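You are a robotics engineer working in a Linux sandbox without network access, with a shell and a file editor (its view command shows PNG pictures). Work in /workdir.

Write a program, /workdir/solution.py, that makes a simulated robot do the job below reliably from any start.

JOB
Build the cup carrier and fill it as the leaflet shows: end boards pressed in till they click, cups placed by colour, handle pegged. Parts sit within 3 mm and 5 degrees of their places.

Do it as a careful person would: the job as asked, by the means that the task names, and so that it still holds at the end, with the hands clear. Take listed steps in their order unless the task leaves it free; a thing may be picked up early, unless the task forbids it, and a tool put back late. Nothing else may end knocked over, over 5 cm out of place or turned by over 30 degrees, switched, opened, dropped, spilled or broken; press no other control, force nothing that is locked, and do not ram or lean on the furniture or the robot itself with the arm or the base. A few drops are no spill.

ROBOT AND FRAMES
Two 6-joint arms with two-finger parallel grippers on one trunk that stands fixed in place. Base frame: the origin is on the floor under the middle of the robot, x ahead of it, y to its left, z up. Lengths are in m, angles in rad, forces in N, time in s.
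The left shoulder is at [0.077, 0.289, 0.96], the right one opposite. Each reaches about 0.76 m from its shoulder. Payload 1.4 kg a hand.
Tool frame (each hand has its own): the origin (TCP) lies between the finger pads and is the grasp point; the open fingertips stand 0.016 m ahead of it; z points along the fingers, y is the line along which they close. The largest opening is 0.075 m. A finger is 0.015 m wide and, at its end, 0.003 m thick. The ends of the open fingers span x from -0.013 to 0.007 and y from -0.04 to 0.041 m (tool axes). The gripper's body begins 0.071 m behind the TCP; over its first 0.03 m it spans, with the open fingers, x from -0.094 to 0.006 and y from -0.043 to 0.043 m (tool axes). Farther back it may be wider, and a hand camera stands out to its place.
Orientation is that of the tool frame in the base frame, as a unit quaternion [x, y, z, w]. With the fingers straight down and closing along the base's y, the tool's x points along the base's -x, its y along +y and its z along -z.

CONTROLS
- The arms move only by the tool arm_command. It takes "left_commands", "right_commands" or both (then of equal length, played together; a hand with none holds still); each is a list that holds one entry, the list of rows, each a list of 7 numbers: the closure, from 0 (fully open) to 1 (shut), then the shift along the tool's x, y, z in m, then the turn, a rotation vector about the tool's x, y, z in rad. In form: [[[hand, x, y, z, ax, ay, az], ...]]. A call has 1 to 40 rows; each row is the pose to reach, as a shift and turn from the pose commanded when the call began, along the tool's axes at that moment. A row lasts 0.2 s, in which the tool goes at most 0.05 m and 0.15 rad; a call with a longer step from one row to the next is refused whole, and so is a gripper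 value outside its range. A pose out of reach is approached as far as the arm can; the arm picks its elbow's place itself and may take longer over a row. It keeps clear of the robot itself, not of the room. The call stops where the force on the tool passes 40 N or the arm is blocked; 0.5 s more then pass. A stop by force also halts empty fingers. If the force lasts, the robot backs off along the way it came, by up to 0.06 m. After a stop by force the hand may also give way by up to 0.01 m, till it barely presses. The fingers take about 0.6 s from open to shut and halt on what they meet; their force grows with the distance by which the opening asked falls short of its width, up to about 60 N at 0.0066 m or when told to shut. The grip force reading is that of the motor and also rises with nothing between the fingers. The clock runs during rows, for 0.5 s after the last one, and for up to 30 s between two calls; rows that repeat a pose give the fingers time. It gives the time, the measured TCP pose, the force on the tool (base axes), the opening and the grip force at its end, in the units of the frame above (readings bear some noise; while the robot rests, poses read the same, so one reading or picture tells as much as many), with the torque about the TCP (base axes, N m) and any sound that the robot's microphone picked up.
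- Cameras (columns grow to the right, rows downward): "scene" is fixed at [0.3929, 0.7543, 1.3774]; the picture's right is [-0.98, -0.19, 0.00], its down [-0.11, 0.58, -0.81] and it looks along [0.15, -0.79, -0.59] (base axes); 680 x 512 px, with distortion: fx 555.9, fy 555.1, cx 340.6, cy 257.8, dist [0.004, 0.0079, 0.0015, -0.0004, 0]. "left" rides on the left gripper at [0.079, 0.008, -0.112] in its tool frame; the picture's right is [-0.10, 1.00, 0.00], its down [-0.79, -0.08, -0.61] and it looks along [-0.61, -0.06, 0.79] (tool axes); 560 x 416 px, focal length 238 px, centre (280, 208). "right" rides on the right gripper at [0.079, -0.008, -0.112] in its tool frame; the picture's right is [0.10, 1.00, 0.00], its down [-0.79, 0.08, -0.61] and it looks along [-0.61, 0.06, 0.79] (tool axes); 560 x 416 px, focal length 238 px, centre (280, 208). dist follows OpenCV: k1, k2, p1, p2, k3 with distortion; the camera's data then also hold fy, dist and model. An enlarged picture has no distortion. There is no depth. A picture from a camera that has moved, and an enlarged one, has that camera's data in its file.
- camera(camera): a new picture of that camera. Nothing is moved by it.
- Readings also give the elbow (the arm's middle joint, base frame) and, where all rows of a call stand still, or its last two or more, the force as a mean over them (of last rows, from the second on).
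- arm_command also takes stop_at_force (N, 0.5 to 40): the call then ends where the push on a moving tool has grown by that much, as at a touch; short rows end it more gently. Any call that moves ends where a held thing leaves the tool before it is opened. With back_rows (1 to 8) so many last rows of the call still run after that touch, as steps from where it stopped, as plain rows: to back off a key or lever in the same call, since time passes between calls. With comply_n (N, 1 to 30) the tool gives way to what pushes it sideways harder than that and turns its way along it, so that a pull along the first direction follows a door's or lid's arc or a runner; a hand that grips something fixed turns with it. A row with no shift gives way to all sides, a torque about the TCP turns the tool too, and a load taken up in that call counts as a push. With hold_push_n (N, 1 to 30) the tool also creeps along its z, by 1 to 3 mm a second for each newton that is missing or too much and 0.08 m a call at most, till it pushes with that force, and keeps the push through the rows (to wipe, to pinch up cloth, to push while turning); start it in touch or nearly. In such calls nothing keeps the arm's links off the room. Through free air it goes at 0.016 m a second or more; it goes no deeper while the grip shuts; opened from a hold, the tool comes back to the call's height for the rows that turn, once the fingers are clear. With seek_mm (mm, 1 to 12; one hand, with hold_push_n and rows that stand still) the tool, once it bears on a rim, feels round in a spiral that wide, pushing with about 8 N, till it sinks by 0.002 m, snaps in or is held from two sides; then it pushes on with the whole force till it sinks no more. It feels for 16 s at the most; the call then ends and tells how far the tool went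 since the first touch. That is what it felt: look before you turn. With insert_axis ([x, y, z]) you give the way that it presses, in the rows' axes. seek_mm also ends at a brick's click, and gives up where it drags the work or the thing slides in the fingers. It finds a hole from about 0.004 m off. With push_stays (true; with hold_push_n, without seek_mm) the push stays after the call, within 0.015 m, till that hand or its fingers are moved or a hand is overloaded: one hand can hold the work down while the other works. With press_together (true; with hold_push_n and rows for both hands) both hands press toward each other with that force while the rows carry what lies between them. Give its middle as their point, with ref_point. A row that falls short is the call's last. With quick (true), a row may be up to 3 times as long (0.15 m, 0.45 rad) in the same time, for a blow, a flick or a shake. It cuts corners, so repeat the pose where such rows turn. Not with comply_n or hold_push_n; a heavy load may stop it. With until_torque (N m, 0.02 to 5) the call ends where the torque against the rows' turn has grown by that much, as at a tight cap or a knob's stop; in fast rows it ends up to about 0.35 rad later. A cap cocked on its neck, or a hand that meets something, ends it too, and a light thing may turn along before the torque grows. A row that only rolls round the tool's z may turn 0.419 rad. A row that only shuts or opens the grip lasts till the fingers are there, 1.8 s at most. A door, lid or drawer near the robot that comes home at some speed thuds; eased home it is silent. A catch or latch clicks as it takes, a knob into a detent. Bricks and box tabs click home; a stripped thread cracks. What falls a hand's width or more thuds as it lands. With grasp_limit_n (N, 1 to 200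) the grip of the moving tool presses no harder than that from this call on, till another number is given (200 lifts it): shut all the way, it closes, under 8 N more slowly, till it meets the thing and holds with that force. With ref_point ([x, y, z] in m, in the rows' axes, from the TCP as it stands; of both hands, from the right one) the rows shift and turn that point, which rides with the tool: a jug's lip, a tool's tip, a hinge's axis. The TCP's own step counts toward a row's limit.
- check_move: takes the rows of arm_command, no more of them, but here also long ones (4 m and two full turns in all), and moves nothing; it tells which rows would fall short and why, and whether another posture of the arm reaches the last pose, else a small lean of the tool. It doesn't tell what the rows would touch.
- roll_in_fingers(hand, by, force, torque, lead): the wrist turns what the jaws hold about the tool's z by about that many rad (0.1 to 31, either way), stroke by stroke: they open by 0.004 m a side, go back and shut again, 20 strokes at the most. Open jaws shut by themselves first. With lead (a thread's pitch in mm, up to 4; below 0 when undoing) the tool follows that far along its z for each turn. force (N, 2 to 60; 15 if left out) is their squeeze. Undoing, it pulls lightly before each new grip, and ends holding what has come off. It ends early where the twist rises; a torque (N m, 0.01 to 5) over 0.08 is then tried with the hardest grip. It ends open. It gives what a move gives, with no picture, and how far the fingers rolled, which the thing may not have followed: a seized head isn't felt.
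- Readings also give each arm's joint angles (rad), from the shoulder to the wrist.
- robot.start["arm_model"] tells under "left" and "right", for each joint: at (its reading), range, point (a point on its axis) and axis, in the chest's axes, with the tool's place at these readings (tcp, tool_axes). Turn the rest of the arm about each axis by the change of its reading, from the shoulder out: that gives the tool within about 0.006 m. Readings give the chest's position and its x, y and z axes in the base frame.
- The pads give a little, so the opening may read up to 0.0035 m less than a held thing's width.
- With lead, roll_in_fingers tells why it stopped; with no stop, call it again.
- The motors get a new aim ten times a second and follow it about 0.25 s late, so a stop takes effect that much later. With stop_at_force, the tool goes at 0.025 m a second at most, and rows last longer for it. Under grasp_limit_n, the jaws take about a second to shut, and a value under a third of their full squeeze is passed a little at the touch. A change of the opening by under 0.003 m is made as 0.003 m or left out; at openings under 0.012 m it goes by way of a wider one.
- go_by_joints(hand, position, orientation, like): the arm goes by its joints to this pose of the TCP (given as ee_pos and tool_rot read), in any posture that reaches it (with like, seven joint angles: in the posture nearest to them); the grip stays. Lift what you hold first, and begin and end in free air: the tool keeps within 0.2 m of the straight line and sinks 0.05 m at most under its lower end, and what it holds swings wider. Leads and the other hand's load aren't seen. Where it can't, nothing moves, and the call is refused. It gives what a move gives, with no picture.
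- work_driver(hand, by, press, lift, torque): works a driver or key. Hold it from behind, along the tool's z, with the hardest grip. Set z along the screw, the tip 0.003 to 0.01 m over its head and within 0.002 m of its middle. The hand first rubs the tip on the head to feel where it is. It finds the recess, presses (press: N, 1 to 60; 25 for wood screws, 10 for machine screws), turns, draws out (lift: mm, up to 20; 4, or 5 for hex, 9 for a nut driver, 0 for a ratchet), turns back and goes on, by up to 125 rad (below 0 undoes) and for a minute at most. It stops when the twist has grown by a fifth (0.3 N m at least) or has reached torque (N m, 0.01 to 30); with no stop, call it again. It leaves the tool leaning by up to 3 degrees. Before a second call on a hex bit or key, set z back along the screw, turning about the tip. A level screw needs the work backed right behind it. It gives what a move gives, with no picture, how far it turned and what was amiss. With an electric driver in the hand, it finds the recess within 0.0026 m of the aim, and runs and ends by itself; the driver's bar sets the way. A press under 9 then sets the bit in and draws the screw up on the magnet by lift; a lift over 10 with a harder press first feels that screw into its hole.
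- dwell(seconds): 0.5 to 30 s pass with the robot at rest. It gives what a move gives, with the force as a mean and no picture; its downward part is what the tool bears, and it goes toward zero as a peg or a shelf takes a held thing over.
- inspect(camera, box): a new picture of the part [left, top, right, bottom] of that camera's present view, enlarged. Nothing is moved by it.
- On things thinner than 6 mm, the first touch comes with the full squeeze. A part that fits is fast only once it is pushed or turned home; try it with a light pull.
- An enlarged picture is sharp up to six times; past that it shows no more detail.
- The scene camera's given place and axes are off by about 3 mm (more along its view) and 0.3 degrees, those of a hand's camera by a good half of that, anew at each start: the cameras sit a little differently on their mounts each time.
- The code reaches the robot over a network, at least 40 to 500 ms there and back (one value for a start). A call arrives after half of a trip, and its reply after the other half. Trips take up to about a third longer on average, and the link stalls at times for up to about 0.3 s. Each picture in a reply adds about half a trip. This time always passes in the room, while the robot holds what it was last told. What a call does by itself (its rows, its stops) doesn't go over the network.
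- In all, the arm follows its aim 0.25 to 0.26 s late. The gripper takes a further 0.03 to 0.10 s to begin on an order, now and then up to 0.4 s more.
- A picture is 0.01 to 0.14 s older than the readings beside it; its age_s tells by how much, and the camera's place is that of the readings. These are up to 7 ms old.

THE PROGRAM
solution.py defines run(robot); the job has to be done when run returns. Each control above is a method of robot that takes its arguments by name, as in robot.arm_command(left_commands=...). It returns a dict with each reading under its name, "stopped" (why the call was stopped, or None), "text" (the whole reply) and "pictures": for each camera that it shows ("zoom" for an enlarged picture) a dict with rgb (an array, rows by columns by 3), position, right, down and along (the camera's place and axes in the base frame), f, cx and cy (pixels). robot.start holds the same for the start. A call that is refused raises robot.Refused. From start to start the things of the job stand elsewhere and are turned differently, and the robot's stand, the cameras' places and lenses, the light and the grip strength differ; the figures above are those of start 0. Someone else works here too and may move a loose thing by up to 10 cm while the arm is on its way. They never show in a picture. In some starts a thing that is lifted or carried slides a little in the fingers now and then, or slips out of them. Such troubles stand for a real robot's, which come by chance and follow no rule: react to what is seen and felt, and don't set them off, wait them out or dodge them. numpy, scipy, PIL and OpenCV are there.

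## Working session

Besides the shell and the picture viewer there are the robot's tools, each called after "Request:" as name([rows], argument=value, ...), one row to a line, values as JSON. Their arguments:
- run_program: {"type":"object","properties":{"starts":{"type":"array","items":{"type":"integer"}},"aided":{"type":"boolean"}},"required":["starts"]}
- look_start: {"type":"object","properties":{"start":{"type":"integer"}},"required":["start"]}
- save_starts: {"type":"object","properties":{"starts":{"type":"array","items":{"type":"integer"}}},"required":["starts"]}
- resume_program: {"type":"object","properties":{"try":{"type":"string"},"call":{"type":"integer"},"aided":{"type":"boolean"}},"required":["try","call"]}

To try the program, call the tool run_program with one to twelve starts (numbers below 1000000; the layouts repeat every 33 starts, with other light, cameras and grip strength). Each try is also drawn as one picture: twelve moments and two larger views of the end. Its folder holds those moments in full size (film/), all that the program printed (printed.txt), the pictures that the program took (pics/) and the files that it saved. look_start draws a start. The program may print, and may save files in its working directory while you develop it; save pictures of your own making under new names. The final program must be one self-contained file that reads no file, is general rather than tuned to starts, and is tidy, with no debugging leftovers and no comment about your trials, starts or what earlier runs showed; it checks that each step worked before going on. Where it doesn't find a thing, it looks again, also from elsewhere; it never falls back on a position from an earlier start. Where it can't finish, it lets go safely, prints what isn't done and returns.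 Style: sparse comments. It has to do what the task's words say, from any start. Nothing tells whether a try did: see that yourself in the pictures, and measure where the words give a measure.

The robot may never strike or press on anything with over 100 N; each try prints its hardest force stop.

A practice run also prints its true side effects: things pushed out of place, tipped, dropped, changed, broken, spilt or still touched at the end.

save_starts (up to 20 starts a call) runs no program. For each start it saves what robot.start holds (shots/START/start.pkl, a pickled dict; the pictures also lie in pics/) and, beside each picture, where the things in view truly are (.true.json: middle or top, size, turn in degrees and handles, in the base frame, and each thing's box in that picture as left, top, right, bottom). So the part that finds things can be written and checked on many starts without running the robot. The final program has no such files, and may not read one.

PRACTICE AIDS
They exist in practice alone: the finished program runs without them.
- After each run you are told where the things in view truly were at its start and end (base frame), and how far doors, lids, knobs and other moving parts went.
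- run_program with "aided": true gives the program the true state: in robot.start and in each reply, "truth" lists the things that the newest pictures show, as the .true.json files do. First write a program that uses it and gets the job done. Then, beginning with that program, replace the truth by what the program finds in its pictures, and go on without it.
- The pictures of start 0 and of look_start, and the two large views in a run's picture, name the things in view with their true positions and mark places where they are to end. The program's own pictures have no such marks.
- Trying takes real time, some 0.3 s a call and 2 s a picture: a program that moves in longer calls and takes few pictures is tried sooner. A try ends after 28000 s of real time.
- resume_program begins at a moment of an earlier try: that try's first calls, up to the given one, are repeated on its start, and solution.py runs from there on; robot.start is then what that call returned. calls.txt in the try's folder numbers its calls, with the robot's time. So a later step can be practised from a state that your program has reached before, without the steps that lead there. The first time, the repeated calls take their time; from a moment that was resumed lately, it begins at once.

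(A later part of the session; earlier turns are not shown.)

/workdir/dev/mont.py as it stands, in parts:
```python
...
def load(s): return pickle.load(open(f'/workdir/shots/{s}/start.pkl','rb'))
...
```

View /workdir/dev/v/m0.png

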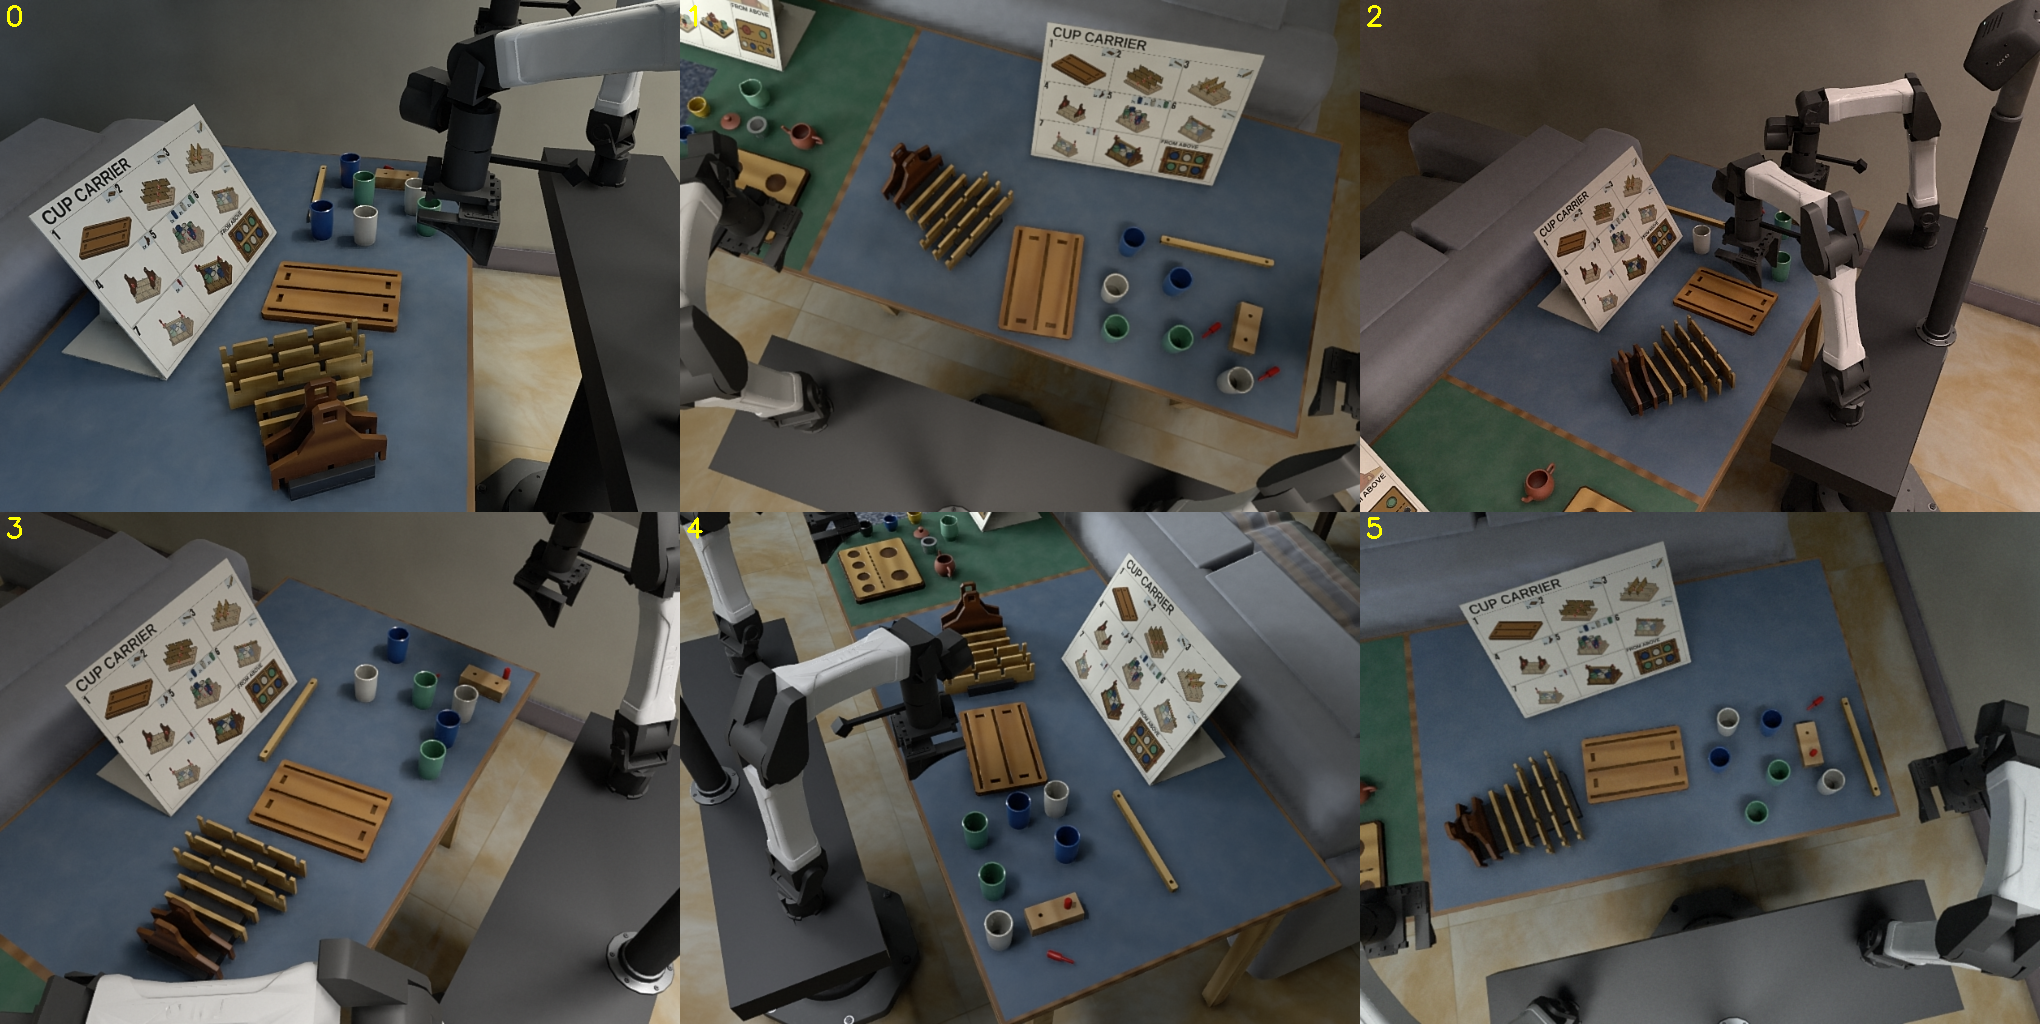

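View /workdir/dev/v/m6.png

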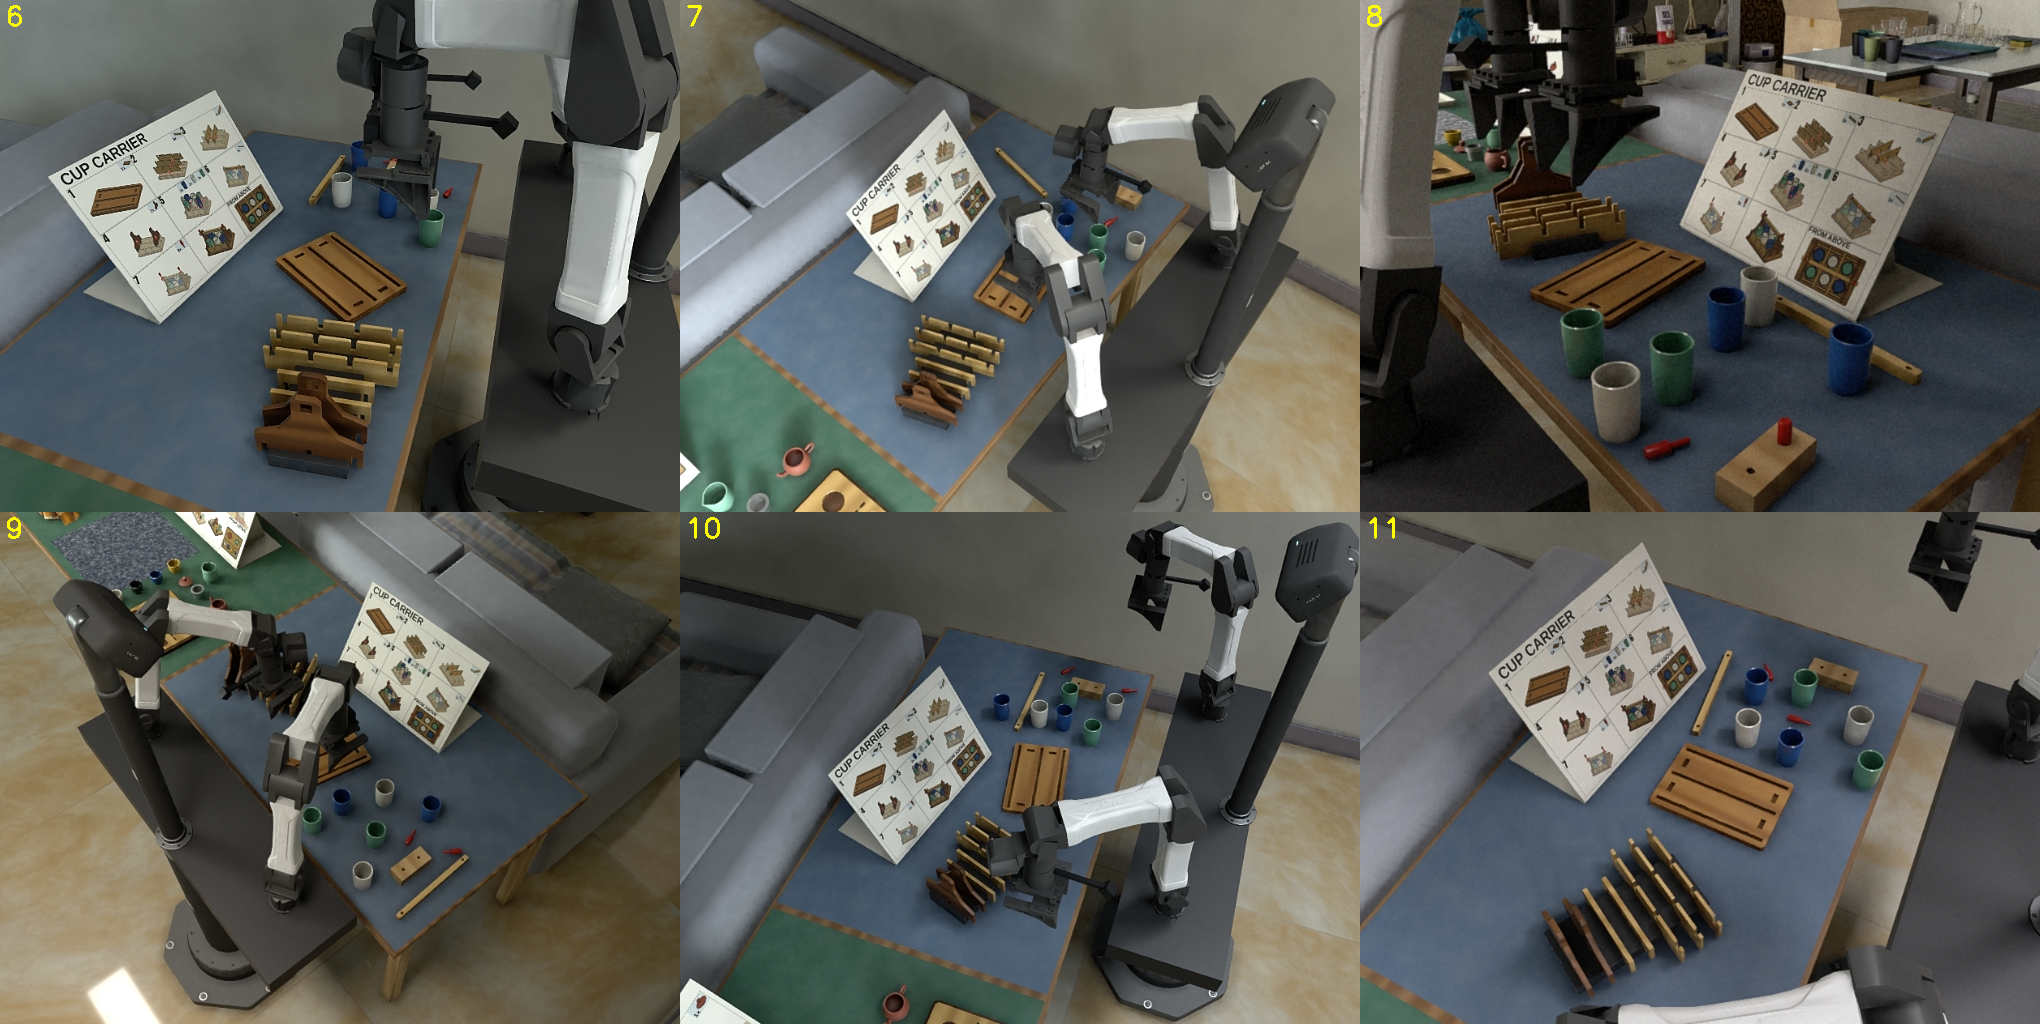

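```bash
cd /workdir; python3 - <<'E'
import json,collections,numpy as np
for s in range(33):
    T={}
    for c in ['scene','left','right']:
        for t in json.load(open(f'shots/{s}/pics/000_{c}.true.json'))['things']:
            T[(t['name'],tuple(t['centre']))]=t
    n=collections.defaultdict(list)
    for (k,_),t in T.items(): n[k].append(t)
    f=lambda t:'(%.2f %.2f %.3f|%d)'%(*t['centre'],t['yaw'])
    print(s,{k[:9]:len(v) for k,v in n.items()} if s<1 or [len(n[k]) for k in ['long slat','cross slat','tall tea cup','handle peg']]!=[3,2,6,2] or len(n)!=7 else '')
    print('  B',*map(f,n['carrier base']),'L',f(n['long slat'][0]),'E',*map(f,n['end board']),'H',*map(f,n['handle bar']),'P',*map(f,n['handle peg']))
sizes=collections.Counter()
for s in range(33):
    for t in json.load(open(f'shots/{s}/pics/000_scene.true.json'))['things']: sizes[(t['name'],tuple(t['size']),t['tilt'])]+=1
print(sizes)
E
```

```text
0 {'carrier b': 1, 'long slat': 3, 'cross sla': 2, 'tall tea ': 6, 'handle ba': 1, 'handle pe': 2, 'end board': 1}
  B (0.55 0.00 0.737|2) L (0.55 0.23 0.761|28) E (0.48 0.35 0.805|-62) H (0.65 -0.36 0.738|-84) P (0.38 -0.42 0.737|164) (0.50 -0.50 0.737|-126)
1 
  B (0.45 -0.01 0.737|9) L (0.54 0.22 0.761|-21) E (0.59 0.36 0.805|-111) H (0.63 -0.34 0.738|-85) P (0.41 -0.50 0.737|46) (0.46 -0.37 0.737|55)
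2 
  B (0.47 0.02 0.737|-1) L (0.45 0.27 0.761|-32) E (0.53 0.39 0.805|-122) H (0.71 -0.25 0.738|-178) P (0.39 -0.44 0.737|-105) (0.54 -0.38 0.737|47)
3 
  B (0.52 -0.05 0.737|10) L (0.56 0.17 0.761|6) E (0.54 0.31 0.805|-84) H (0.70 -0.21 0.738|98) P (0.35 -0.54 0.761|-121) (0.50 -0.47 0.737|151)
4 
  B (0.52 -0.02 0.737|-100) L (0.57 0.23 0.761|-8) E (0.59 0.37 0.805|-98) H (0.69 -0.35 0.738|-90) P (0.44 -0.51 0.737|-133) (0.49 -0.43 0.761|-3)
5 
  B (0.54 0.09 0.737|87) L (0.48 0.33 0.761|12) E (0.45 0.47 0.805|-78) H (0.48 -0.43 0.738|-177) P (0.48 -0.31 0.761|-2) (0.60 -0.35 0.737|26)
6 
  B (0.47 0.05 0.737|-32) L (0.40 0.29 0.761|9) E (0.38 0.43 0.805|-81) H (0.62 -0.30 0.738|-90) P (0.31 -0.34 0.737|168) (0.49 -0.45 0.737|-55)
7 
  B (0.47 -0.02 0.737|97) L (0.45 0.28 0.761|18) E (0.41 0.42 0.805|-72) H (0.71 -0.33 0.738|-15) P (0.39 -0.33 0.737|163) (0.44 -0.42 0.761|4)
8 
  B (0.47 0.02 0.737|-163) L (0.47 0.25 0.761|-13) E (0.51 0.39 0.805|-103) H (0.60 -0.29 0.738|-90) P (0.31 -0.33 0.737|-102) (0.38 -0.41 0.761|10)
9 
  B (0.42 0.02 0.737|-11) L (0.48 0.30 0.761|32) E (0.41 0.42 0.805|-58) H (0.39 -0.46 0.738|2) P (0.44 -0.32 0.737|-71) (0.49 -0.42 0.737|-125)
10 
  B (0.47 -0.02 0.737|-79) L (0.49 0.27 0.761|-19) E (0.54 0.41 0.805|-109) H (0.58 -0.29 0.738|90) P (0.51 -0.45 0.737|143) (0.31 -0.43 0.737|112)
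11 
  B (0.52 -0.06 0.737|180) L (0.53 0.21 0.761|-29) E (0.60 0.33 0.805|-119) H (0.64 -0.29 0.738|-82) P (0.45 -0.29 0.737|93) (0.56 -0.39 0.737|-142)
12 
  B (0.42 -0.00 0.737|97) L (0.42 0.29 0.761|7) E (0.41 0.43 0.805|-83) H (0.56 0.04 0.738|84) P (0.44 -0.37 0.737|-45) (0.34 -0.40 0.761|107)
13 {'carrier b': 1, 'long slat': 3, 'cross sla': 2, 'tall tea ': 6, 'handle ba': 1, 'handle pe': 1, 'end board': 2}
  B (0.46 0.05 0.737|-35) L (0.48 0.29 0.761|-3) E (0.48 0.43 0.805|-93) (0.48 0.39 0.805|-93) H (0.66 0.01 0.738|-91) P (0.54 -0.43 0.737|167)
14 
  B (0.36 0.03 0.737|-45) L (0.34 0.29 0.761|3) E (0.33 0.43 0.805|-87) H (0.62 -0.25 0.738|68) P (0.30 -0.38 0.737|-13) (0.48 -0.36 0.737|43)
15 
  B (0.60 -0.06 0.737|-6) L (0.43 0.29 0.761|-4) E (0.44 0.43 0.805|-94) H (0.75 -0.36 0.738|36) P (0.43 -0.35 0.737|-101) (0.59 -0.42 0.737|-47)
16 
  B (0.47 -0.02 0.737|38) L (0.54 0.25 0.761|-26) E (0.60 0.38 0.805|-116) H (0.68 -0.26 0.738|-83) P (0.40 -0.43 0.761|-33) (0.56 -0.41 0.737|2)
17 
  B (0.46 -0.01 0.737|162) L (0.40 0.27 0.761|-22) E (0.45 0.41 0.805|-112) H (0.66 -0.38 0.738|-93) P (0.36 -0.47 0.737|51) (0.45 -0.47 0.737|142)
18 
  B (0.42 0.07 0.737|-71) L (0.38 0.34 0.761|15) E (0.34 0.48 0.805|-75) H (0.60 -0.10 0.738|87) P (0.34 -0.38 0.737|132) (0.53 -0.36 0.737|41)
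19 
  B (0.49 0.01 0.737|5) L (0.50 0.30 0.761|19) E (0.46 0.44 0.805|-71) H (0.67 0.04 0.738|-78) P (0.39 -0.40 0.737|80) (0.46 -0.44 0.737|74)
20 
  B (0.39 0.02 0.737|140) L (0.55 0.28 0.761|-2) E (0.55 0.43 0.805|-92) H (0.60 0.05 0.738|-107) P (0.44 -0.28 0.737|-123) (0.33 -0.37 0.737|-119)
21 
  B (0.55 0.01 0.737|-15) L (0.52 0.28 0.761|33) E (0.44 0.40 0.805|-57) H (0.74 -0.05 0.738|100) P (0.47 -0.36 0.737|-179) (0.62 -0.40 0.737|98)
22 
  B (0.44 0.03 0.737|-74) L (0.45 0.30 0.761|13) E (0.42 0.44 0.805|-77) H (0.64 0.06 0.738|-96) P (0.43 -0.42 0.737|62) (0.55 -0.38 0.737|178)
23 
  B (0.48 0.04 0.737|-2) L (0.46 0.32 0.761|5) E (0.45 0.46 0.805|-85) H (0.62 -0.06 0.738|88) P (0.33 -0.43 0.737|101) (0.58 -0.42 0.737|81)
24 
  B (0.55 0.04 0.737|105) L (0.45 0.30 0.761|17) E (0.40 0.43 0.805|-73) H (0.69 -0.19 0.738|-88) P (0.38 -0.48 0.737|141) (0.59 -0.40 0.761|-126)
25 
  B (0.48 0.01 0.737|3) L (0.46 0.29 0.761|-21) E (0.51 0.42 0.805|-111) H (0.63 -0.19 0.738|88) P (0.39 -0.47 0.737|65) (0.57 -0.38 0.737|177)
26 
  B (0.47 -0.04 0.737|152) L (0.55 0.23 0.761|16) E (0.51 0.37 0.805|-74) H (0.65 -0.34 0.738|88) P (0.47 -0.42 0.737|108) (0.57 -0.31 0.737|-85)
27 
  B (0.54 0.00 0.737|13) L (0.54 0.26 0.761|30) E (0.47 0.38 0.805|-60) H (0.74 -0.39 0.738|-151) P (0.45 -0.43 0.761|0) (0.56 -0.48 0.737|-165)
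28 
  B (0.40 0.05 0.737|-171) L (0.31 0.29 0.761|-18) E (0.35 0.42 0.805|-108) H (0.35 -0.10 0.738|-169) P (0.33 -0.47 0.737|72) (0.45 -0.33 0.737|-27)
29 
  B (0.54 0.05 0.737|150) L (0.57 0.30 0.761|7) E (0.55 0.44 0.805|-83) H (0.64 -0.27 0.738|-88) P (0.43 -0.43 0.761|14) (0.47 -0.36 0.737|-79)
30 
  B (0.49 0.01 0.737|-13) L (0.49 0.25 0.761|-32) E (0.57 0.38 0.805|-122) H (0.69 -0.32 0.738|-74) P (0.53 -0.38 0.737|114) (0.57 -0.38 0.737|104)
31 
  B (0.47 0.04 0.737|13) L (0.53 0.28 0.761|-6) E (0.54 0.42 0.805|-96) H (0.59 -0.32 0.738|-92) P (0.38 -0.47 0.737|123) (0.45 -0.46 0.737|-113)
32 
  B (0.41 -0.03 0.737|-74) L (0.51 0.27 0.761|30) E (0.44 0.39 0.805|-60) H (0.60 -0.13 0.738|95) P (0.39 -0.42 0.761|127) (0.47 -0.34 0.737|-81)
Counter({('tall tea cup', (0.049, 0.048, 0.072), 0): 198, ('long slat', (0.214, 0.006, 0.05), 0): 99, ('cross slat', (0.008, 0.148, 0.042), 0): 66, ('handle peg', (0.014, 0.014, 0.049), 90): 54, ('end board', (0.008, 0.148, 0.138), 0): 34, ('carrier base', (0.232, 0.154, 0.014), 0): 33, ('handle bar', (0.244, 0.014, 0.016), 0): 33, ('handle peg', (0.014, 0.014, 0.049), 0): 7, ('handle peg', (0.014, 0.014, 0.049), 2): 3, ('handle peg', (0.014, 0.014, 0.049), 4): 1})
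```

```bash
cd /workdir; cat > solution.py <<'E'
import numpy as np, cv2, pickle
def run(robot):
    boxes = {'a':[325,60,600,320],'p1':[350,90,440,160],'p2':[430,100,510,180],'p3':[490,115,590,200],
      'p4':[340,130,420,200],'p5':[400,145,480,225],'p6':[460,170,550,255],'p7':[320,180,400,250],'p8':[370,200,450,280],'p9':[425,225,520,310],
      'rack':[120,130,280,270],'base':[165,230,350,335],'peg':[270,400,470,512]}
    for k,b in boxes.items():
        r=robot.inspect(camera='scene',box=b)
        p=r['pictures']['zoom']
        print(k,p['rgb'].shape,p['f'],p['cx'],p['cy'],r.get('time_s'), list(p.keys()))
    print(r['text'])
    print([k for k in dir(robot) if not k.startswith('_')])
E
```

```text
(no output)
```

Request:
run_program(starts=[8])

```text
start 8: the program ran to its end; ended at 7 s after 13 calls; force stops 0; side effects: none; picture: runs/004_start8/film.png
truly, at the start (base frame, m): carrier base middle [0.472, 0.02, 0.737], turned -163.0 degrees; long slat middle [0.475, 0.246, 0.761], turned -13.0 degrees; long slat middle [0.467, 0.211, 0.761], turned -13.0 degrees; long slat middle [0.459, 0.176, 0.761], turned -13.0 degrees; cross slat middle [0.49, 0.316, 0.757], turned -103.0 degrees; cross slat middle [0.482, 0.281, 0.757], turned -103.0 degrees; tall tea cup middle [0.314, -0.148, 0.766], turned 70.0 degrees; tall tea cup middle [0.365, -0.255, 0.766], turned -71.0 degrees; tall tea cup middle [0.285, -0.269, 0.766], turned -104.0 degrees; tall tea cup middle [0.554, -0.191, 0.766], turned -88.0 degrees; tall tea cup middle [0.481, -0.21, 0.766], turned 10.0 degrees; tall tea cup middle [0.532, -0.365, 0.766], turned 175.0 degrees; handle bar middle [0.602, -0.292, 0.738], turned -90.0 degrees; handle peg middle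 [0.306, -0.326, 0.737], turned -102.0 degrees; handle peg middle [0.383, -0.412, 0.761], turned 10.0 degrees; end board middle [0.506, 0.386, 0.805], turned -103.0 degrees
truly, at the end (base frame, m): carrier base middle [0.472, 0.02, 0.737], turned -163.0 degrees; long slat middle [0.475, 0.246, 0.761], turned -13.0 degrees; long slat middle [0.467, 0.211, 0.761], turned -13.0 degrees; long slat middle [0.459, 0.176, 0.761], turned -13.0 degrees; cross slat middle [0.49, 0.316, 0.757], turned -103.0 degrees; cross slat middle [0.482, 0.281, 0.757], turned -103.0 degrees; tall tea cup middle [0.314, -0.148, 0.766], turned 70.0 degrees; tall tea cup middle [0.365, -0.255, 0.766], turned -71.0 degrees; tall tea cup middle [0.285, -0.269, 0.766], turned -104.0 degrees; tall tea cup middle [0.554, -0.191, 0.766], turned -88.0 degrees; tall tea cup middle [0.481, -0.21, 0.766], turned 10.0 degrees; tall tea cup middle [0.532, -0.365, 0.766], turned 175.0 degrees; handle bar middle [0.602, -0.292, 0.738], turned -90.0 degrees; handle peg middle [0.306, -0.326, 0.737], turned -102.0 degrees; handle peg middle [0.383, -0.412, 0.761], turned 10.0 degrees; end board middle [0.506, 0.386, 0.805], turned -103.0 degrees
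a (513, 680, 3) 1325.3 99.7 390.5 None ['position', 'right', 'down', 'along', 'f', 'cx', 'cy', 'age_s', 'rgb']
p1 (513, 680, 3) 4919.7 -58.2 1229.8 None ['position', 'right', 'down', 'along', 'f', 'cx', 'cy', 'age_s', 'rgb']
p2 (513, 680, 3) 4302.9 -488.3 1011.8 None ['position', 'right', 'down', 'along', 'f', 'cx', 'cy', 'age_s', 'rgb']
p3 (513, 680, 3) 4049.0 -860.6 861.8 None ['position', 'right', 'down', 'along', 'f', 'cx', 'cy', 'age_s', 'rgb']
p4 (513, 680, 3) 4919.7 51.5 936.7 None ['position', 'right', 'down', 'along', 'f', 'cx', 'cy', 'age_s', 'rgb']
p5 (513, 680, 3) 4302.9 -296.0 723.3 None ['position', 'right', 'down', 'along', 'f', 'cx', 'cy', 'age_s', 'rgb']
p6 (513, 680, 3) 4052.9 -650.8 530.2 None ['position', 'right', 'down', 'along', 'f', 'cx', 'cy', 'age_s', 'rgb']
p7 (513, 680, 3) 4919.7 197.8 570.0 None ['position', 'right', 'down', 'along', 'f', 'cx', 'cy', 'age_s', 'rgb']
p8 (513, 680, 3) 4307.3 -104.5 370.8 None ['position', 'right', 'down', 'along', 'f', 'cx', 'cy', 'age_s', 'rgb']
p9 (513, 680, 3) 4052.9 -454.8 198.4 None ['position', 'right', 'down', 'along', 'f', 'cx', 'cy', 'age_s', 'rgb']
rack (513, 680, 3) 2461.3 854.2 468.6 None ['position', 'right', 'down', 'along', 'f', 'cx', 'cy', 'age_s', 'rgb']
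base (513, 680, 3) 2473.1 645.3 165.8 None ['position', 'right', 'down', 'along', 'f', 'cx', 'cy', 'age_s', 'rgb']
peg (513, 680, 3) 2289.3 239.8 -370.3 None ['position', 'right', 'down', 'along', 'f', 'cx', 'cy', 'age_s', 'rgb']
3.40 times; it has an f, cx and cy of its own
['Refused', 'start']
```

```bash
cd /workdir; ls runs/004_start8 runs/004_start8/pics; cat runs/004_start8/calls.txt | head; cat > dev/grid.py <<'E'
import sys,cv2,numpy as np
out=sys.argv[1]; cols=int(sys.argv[2]); sc=float(sys.argv[3]); fs=sys.argv[4:]
ims=[cv2.imread(f) for f in fs]
h=max(i.shape[0] for i in ims); w=max(i.shape[1] for i in ims)
T=[]
for f,i in zip(fs,ims):
    t=np.zeros((h,w,3),np.uint8); t[:i.shape[0],:i.shape[1]]=i
    t=cv2.resize(t,None,fx=sc,fy=sc,interpolation=cv2.INTER_AREA if sc<1 else cv2.INTER_CUBIC)
    cv2.putText(t,f.split('/')[-1][:-4],(3,14),0,0.45,(0,255,255),1); T.append(t)
while len(T)%cols: T.append(np.zeros_like(T[0]))
cv2.imwrite(out,np.vstack([np.hstack(T[i:i+cols]) for i in range(0,len(T),cols)]))
E
python3 dev/grid.py dev/v/a.png 3 1 $(ls runs/004_start8/pics/*zoom*.png | sed -n 2,10p);  python3 dev/grid.py dev/v/b.png 3 1 $(ls runs/004_start8/pics/*zoom*.png | sed -n 11,13p)
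```

```text
runs/004_start8:
calls.txt
film
film.png
pics
printed.txt
solution.py

runs/004_start8/pics:
000_left.json
000_left.png
000_right.json
000_right.png
000_scene.json
000_scene.png
001_zoom.json
001_zoom.png
002_zoom.json
002_zoom.png
003_zoom.json
003_zoom.png
004_zoom.json
004_zoom.png
005_zoom.json
005_zoom.png
006_zoom.json
006_zoom.png
007_zoom.json
007_zoom.png
008_zoom.json
008_zoom.png
009_zoom.json
009_zoom.png
010_zoom.json
010_zoom.png
012_zoom.json
012_zoom.png
013_zoom.json
013_zoom.png
014_zoom.json
014_zoom.png
1 0.2 s inspect
2 0.8 s inspect
3 1.3 s inspect
4 1.9 s inspect
5 2.4 s inspect
6 3.0 s inspect
7 3.5 s inspect
8 4.0 s inspect
9 4.5 s inspect
10 5.1 s inspect
```

View /workdir/dev/v/a.png

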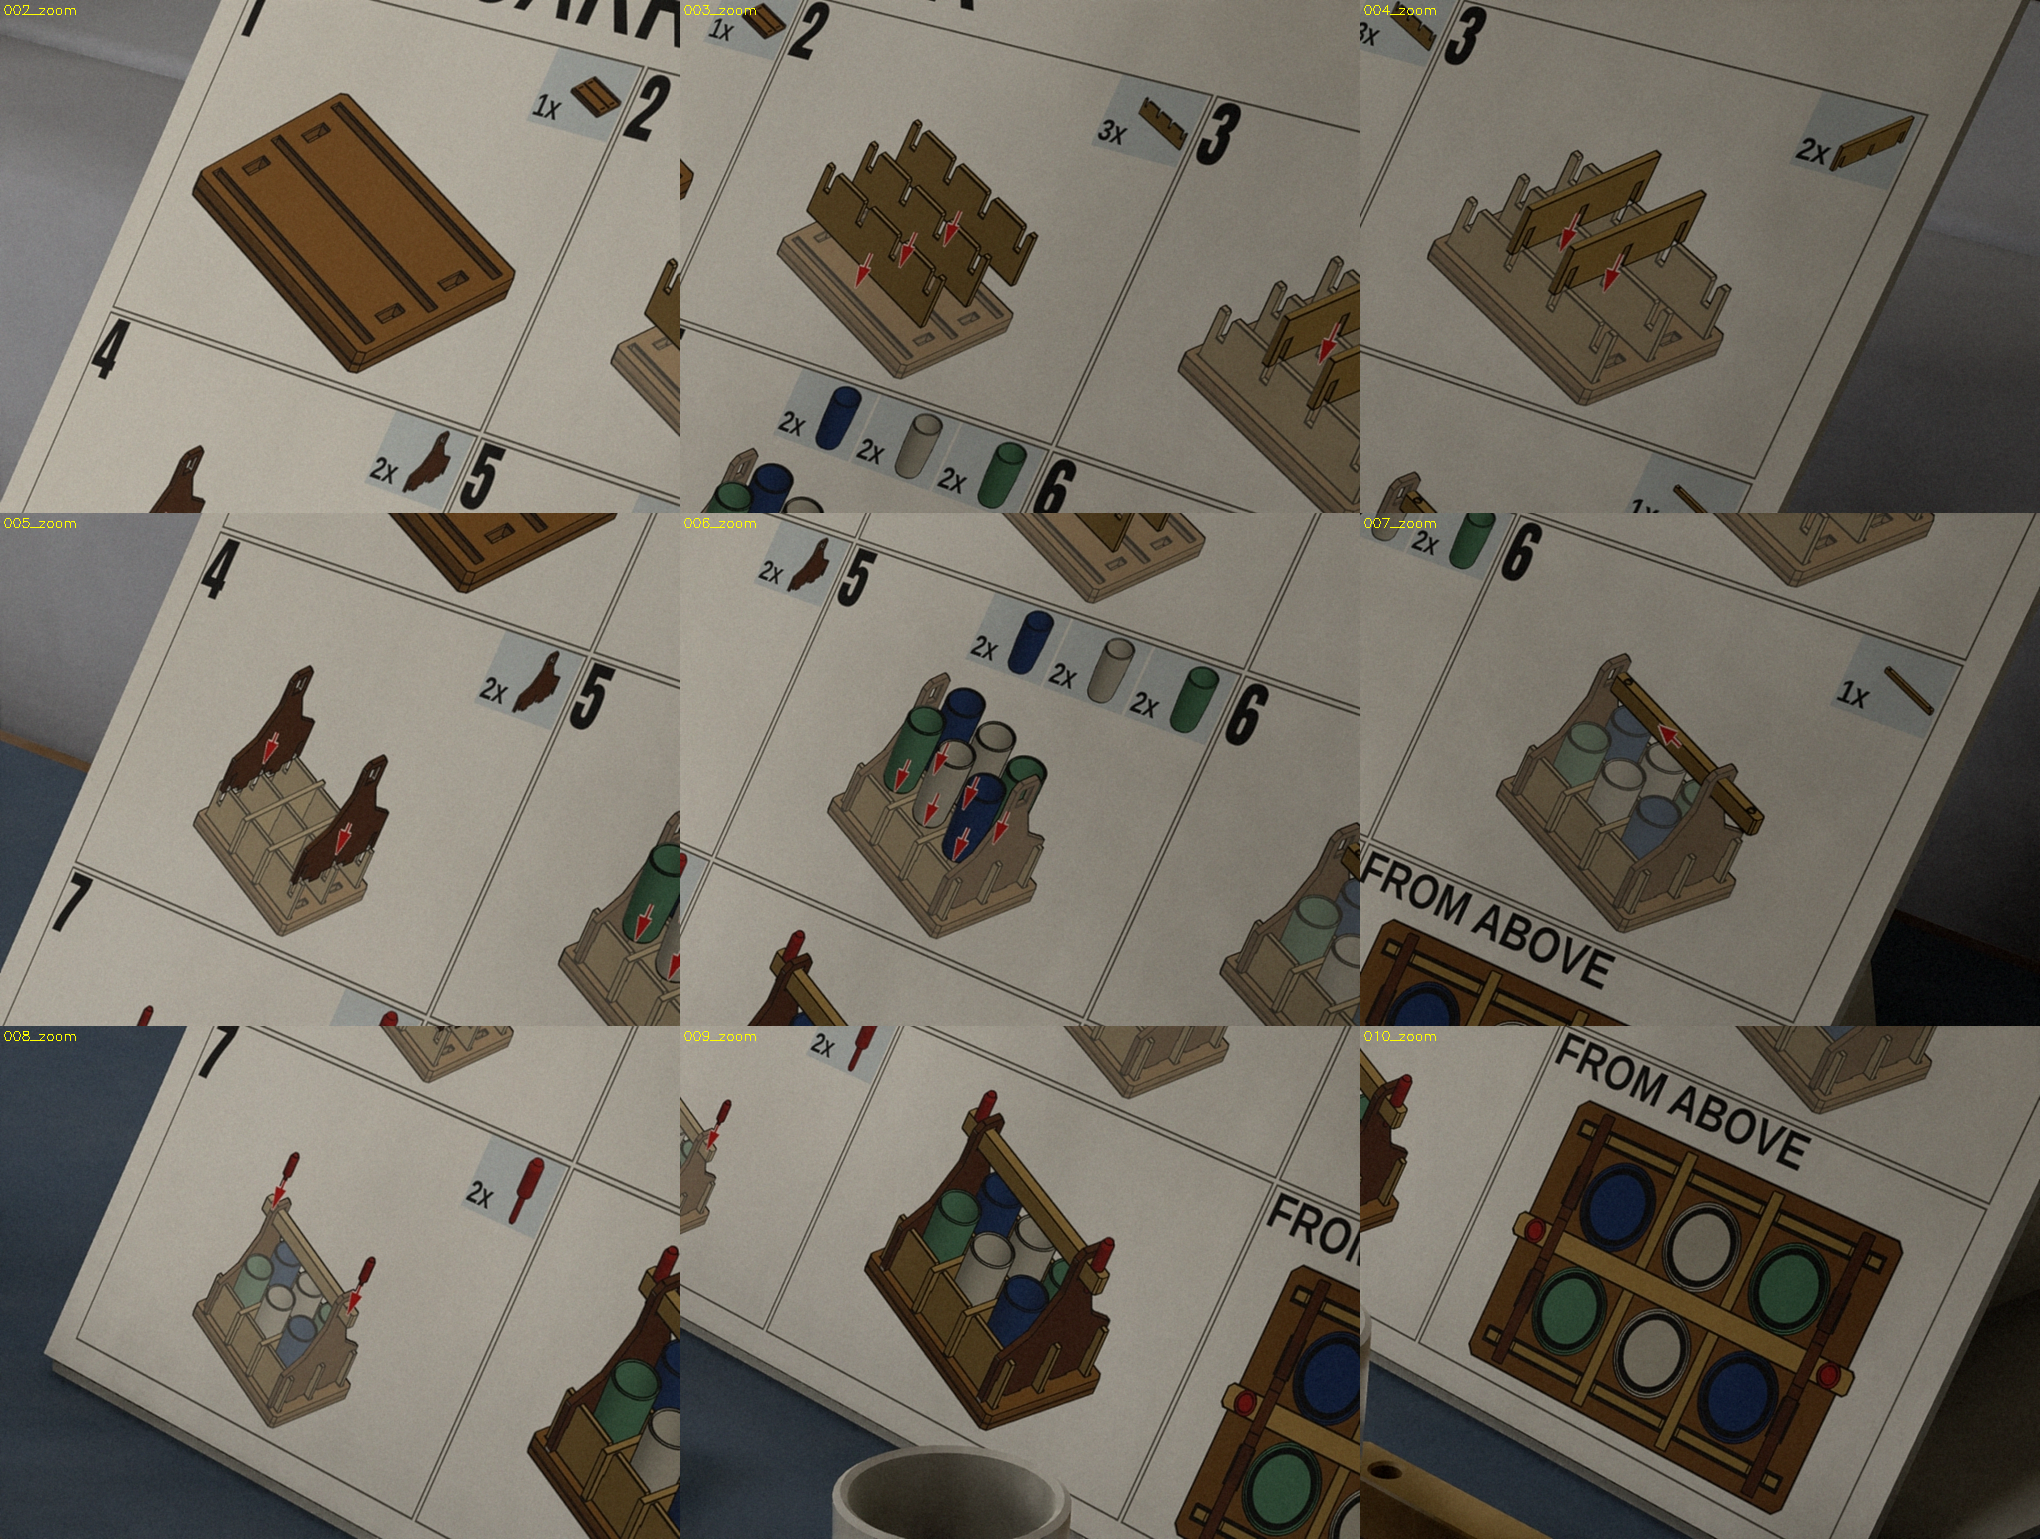

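View /workdir/dev/v/b.png

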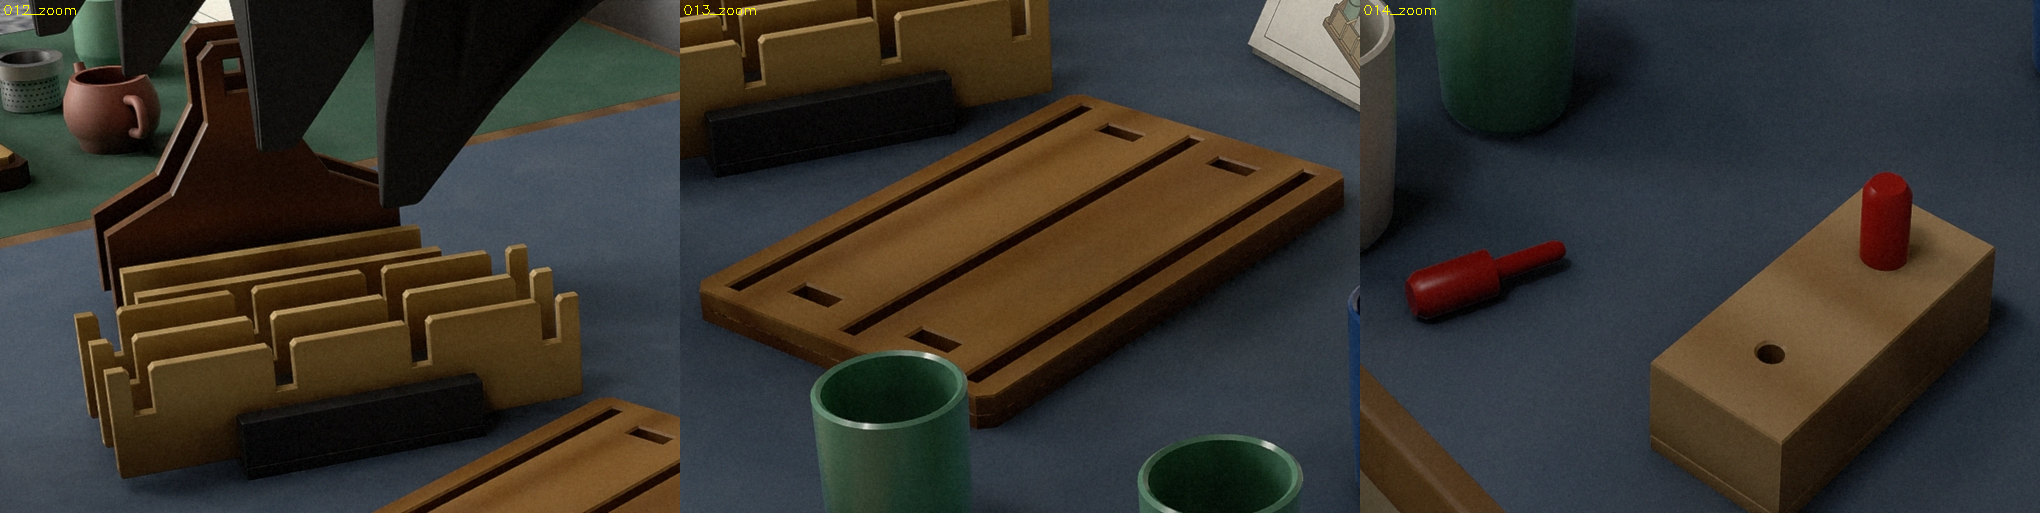

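```bash
cd /workdir
cat > solution.py <<'E'
import numpy as np, cv2, pickle, os, sys, time
from scipy.spatial.transform import Rotation as Rot
def run(robot):
    print(os.getcwd(), os.path.exists('/workdir/dev/grid.py'), os.cpu_count(), sys.version)
    t=time.time(); a=np.random.rand(1000,1000); a@a; print('mm',time.time()-t)
    r=robot.arm_command(left_commands=[[[0,0,0,0,0,0,0]]]); print(r['text']); print(list(r.keys()), list(r['pictures']))
    r=robot.check_move(left_commands=[[[0,-0.2,0,0,0,0,0],[0,-0.6,0,0,0,0,0]]]); print(r)
    r=robot.go_by_joints(hand='left',position=[0.42,0.25,0.98],orientation=[0,1,0,0]); print(r['text'])
    r=robot.dwell(seconds=1); print(r['text'])
    r=robot.camera(camera='left'); print(r['text'], list(r.keys()))
    r=robot.inspect(camera='left',box=[200,150,340,254]); print(r['text'], {k:(v if k!='rgb' else v.shape) for k,v in r['pictures']['zoom'].items()})
    def show(tag,r):
        print(tag,r['time_s'],r['left_ee_pos'],np.round((Rot.from_quat(r['left_tool_rot'])*Rot.from_quat([0,1,0,0]).inv()).as_rotvec(degrees=True),2),r['left_ft_force'],r['left_joint angles'])
    for ax in range(6):
        for sg in (1,-1):
            for i in range(5):
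                row=[0]*7; row[1+ax]=sg*(0.002 if ax<3 else 0.01)
                show(f'ax{ax} {sg}',robot.arm_command(left_commands=[[row]]))
E
```

```text
(no output)
```

Request:
run_program(starts=[8])

```text
start 8: the program ran to its end; ended at 71 s after 66 calls; force stops 0; side effects: none; picture: runs/005_start8/film.png
truly, at the start (base frame, m): carrier base middle [0.472, 0.02, 0.737], turned -163.0 degrees; long slat middle [0.475, 0.246, 0.761], turned -13.0 degrees; long slat middle [0.467, 0.211, 0.761], turned -13.0 degrees; long slat middle [0.459, 0.176, 0.761], turned -13.0 degrees; cross slat middle [0.49, 0.316, 0.757], turned -103.0 degrees; cross slat middle [0.482, 0.281, 0.757], turned -103.0 degrees; tall tea cup middle [0.314, -0.148, 0.766], turned 70.0 degrees; tall tea cup middle [0.365, -0.255, 0.766], turned -71.0 degrees; tall tea cup middle [0.285, -0.269, 0.766], turned -104.0 degrees; tall tea cup middle [0.554, -0.191, 0.766], turned -88.0 degrees; tall tea cup middle [0.481, -0.21, 0.766], turned 10.0 degrees; tall tea cup middle [0.532, -0.365, 0.766], turned 175.0 degrees; handle bar middle [0.602, -0.292, 0.738], turned -90.0 degrees; handle peg middle [0.306, -0.326, 0.737], turned -102.0 degrees; handle peg middle [0.383, -0.412, 0.761], turned 10.0 degrees; end board middle [0.506, 0.386, 0.805], turned -103.0 degrees
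truly, at the end (base frame, m): carrier base middle [0.472, 0.02, 0.737], turned -163.0 degrees; long slat middle [0.475, 0.246, 0.761], turned -13.0 degrees; long slat middle [0.467, 0.211, 0.761], turned -13.0 degrees; long slat middle [0.459, 0.176, 0.761], turned -13.0 degrees; cross slat middle [0.49, 0.316, 0.757], turned -103.0 degrees; cross slat middle [0.482, 0.281, 0.757], turned -103.0 degrees; tall tea cup middle [0.314, -0.148, 0.766], turned 70.0 degrees; tall tea cup middle [0.365, -0.255, 0.766], turned -71.0 degrees; tall tea cup middle [0.285, -0.269, 0.766], turned -104.0 degrees; tall tea cup middle [0.554, -0.191, 0.766], turned -88.0 degrees; tall tea cup middle [0.481, -0.21, 0.766], turned 10.0 degrees; tall tea cup middle [0.532, -0.365, 0.766], turned 175.0 degrees; handle bar middle [0.602, -0.292, 0.738], turned -90.0 degrees; handle peg middle [0.306, -0.326, 0.737], turned -102.0 degrees; handle peg middle [0.383, -0.412, 0.761], turned 10.0 degrees; end board middle [0.506, 0.386, 0.805], turned -103.0 degrees
 0.9804] [-0.46 -0.23 -0.23] [0.7, -0.5, 1.0] [0.117, 0.541, 0.0, 1.134, 1.464, 1.562, 0.113]
ax4 1 50.2 [0.4178, 0.2514, 0.9809] [-0.23  0.34 -0.34] [-2.2, 0.1, -2.1] [0.119, 0.543, 0.0, 1.129, 1.477, 1.564, 0.113]
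ax4 1 51.4 [0.4188, 0.2511, 0.9806] [-0.23  0.8   0.11] [-0.8, -0.2, -0.8] [0.119, 0.555, 0.0, 1.114, 1.487, 1.564, 0.12]
ax4 1 52.4 [0.4196, 0.2505, 0.9808] [-0.23  1.38  0.11] [1.3, -0.4, 0.7] [0.119, 0.572, 0.0, 1.086, 1.506, 1.564, 0.12]
ax4 1 53.5 [0.4185, 0.2506, 0.9802] [-0.34  1.95  0.11] [-3.1, 0.5, -1.0] [0.119, 0.576, 0.0, 1.084, 1.513, 1.562, 0.12]
ax4 1 54.5 [0.4187, 0.2503, 0.9795] [-0.11  2.64  0.11] [-2.8, 0.8, -0.5] [0.119, 0.59, 0.0, 1.068, 1.527, 1.564, 0.12]
ax4 -1 55.6 [0.4189, 0.2502, 0.9801] [-0.11  2.52  0.11] [-2.2, 0.4, -0.1] [0.119, 0.59, 0.0, 1.066, 1.527, 1.564, 0.12]
ax4 -1 56.6 [0.4214, 0.2502, 0.9796] [-0.23  1.83  0.11] [0.4, -0.2, 0.7] [0.119, 0.59, 0.0, 1.066, 1.517, 1.564, 0.12]
ax4 -1 57.8 [0.4201, 0.2503, 0.9758] [-0.11  1.95  0.11] [2.3, -1.2, 0.9] [0.119, 0.585, 0.0, 1.091, 1.501, 1.564, 0.12]
ax4 -1 58.9 [0.4202, 0.25, 0.9762] [-0.23  1.49  0.11] [3.3, 0.1, 0.4] [0.12, 0.574, 0.0, 1.103, 1.491, 1.564, 0.122]
ax4 -1 60.0 [0.4195, 0.25, 0.9768] [-0.23  1.03  0.11] [1.8, -0.1, 1.2] [0.12, 0.562, 0.0, 1.119, 1.478, 1.564, 0.122]
ax5 1 61.0 [0.4198, 0.2495, 0.9763] [-0.11  0.92 -0.23] [2.2, -0.1, 1.1] [0.124, 0.562, 0.0, 1.119, 1.475, 1.567, 0.12]
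ax5 1 62.1 [0.4195, 0.25, 0.9763] [-0.11  1.03 -0.57] [0.3, 0.3, 0.7] [0.124, 0.562, 0.0, 1.119, 1.477, 1.567, 0.112]
ax5 1 63.2 [0.4197, 0.25, 0.9763] [-0.11  0.92 -1.03] [0.6, 0.1, 1.1] [0.124, 0.562, 0.0, 1.119, 1.477, 1.567, 0.106]
ax5 1 64.3 [0.4199, 0.2504, 0.9764] [-0.11  0.92 -1.6 ] [1.4, -0.6, -0.3] [0.124, 0.562, 0.0, 1.121, 1.475, 1.567, 0.096]
ax5 1 65.3 [0.4195, 0.2506, 0.9764] [-0.11  1.03 -2.06] [0.8, 0.2, -1.4] [0.124, 0.562, 0.0, 1.119, 1.477, 1.567, 0.087]
ax5 -1 66.4 [0.4199, 0.2505, 0.9762] [-0.23  0.92 -1.95] [0.6, 0.4, -0.5] [0.124, 0.562, 0.0, 1.121, 1.475, 1.567, 0.089]
ax5 -1 67.4 [0.42, 0.2503, 0.9762] [-0.23  0.8  -1.72] [2.1, -0.2, -0.8] [0.124, 0.56, 0.0, 1.121, 1.473, 1.567, 0.094]
ax5 -1 68.5 [0.4199, 0.2506, 0.9761] [-0.11  0.92 -1.49] [2.9, 0.2, 0.2] [0.124, 0.562, 0.0, 1.121, 1.475, 1.567, 0.096]
ax5 -1 69.6 [0.4198, 0.2501, 0.976] [-0.11  0.92 -0.92] [1.7, -0.7, 0.8] [0.124, 0.56, 0.0, 1.122, 1.473, 1.567, 0.108]
ax5 -1 70.6 [0.4198, 0.2512, 0.9761] [-0.11  1.03 -0.46] [1.7, -0.5, 0.2] [0.12, 0.56, 0.0, 1.122, 1.475, 1.567, 0.112]
```

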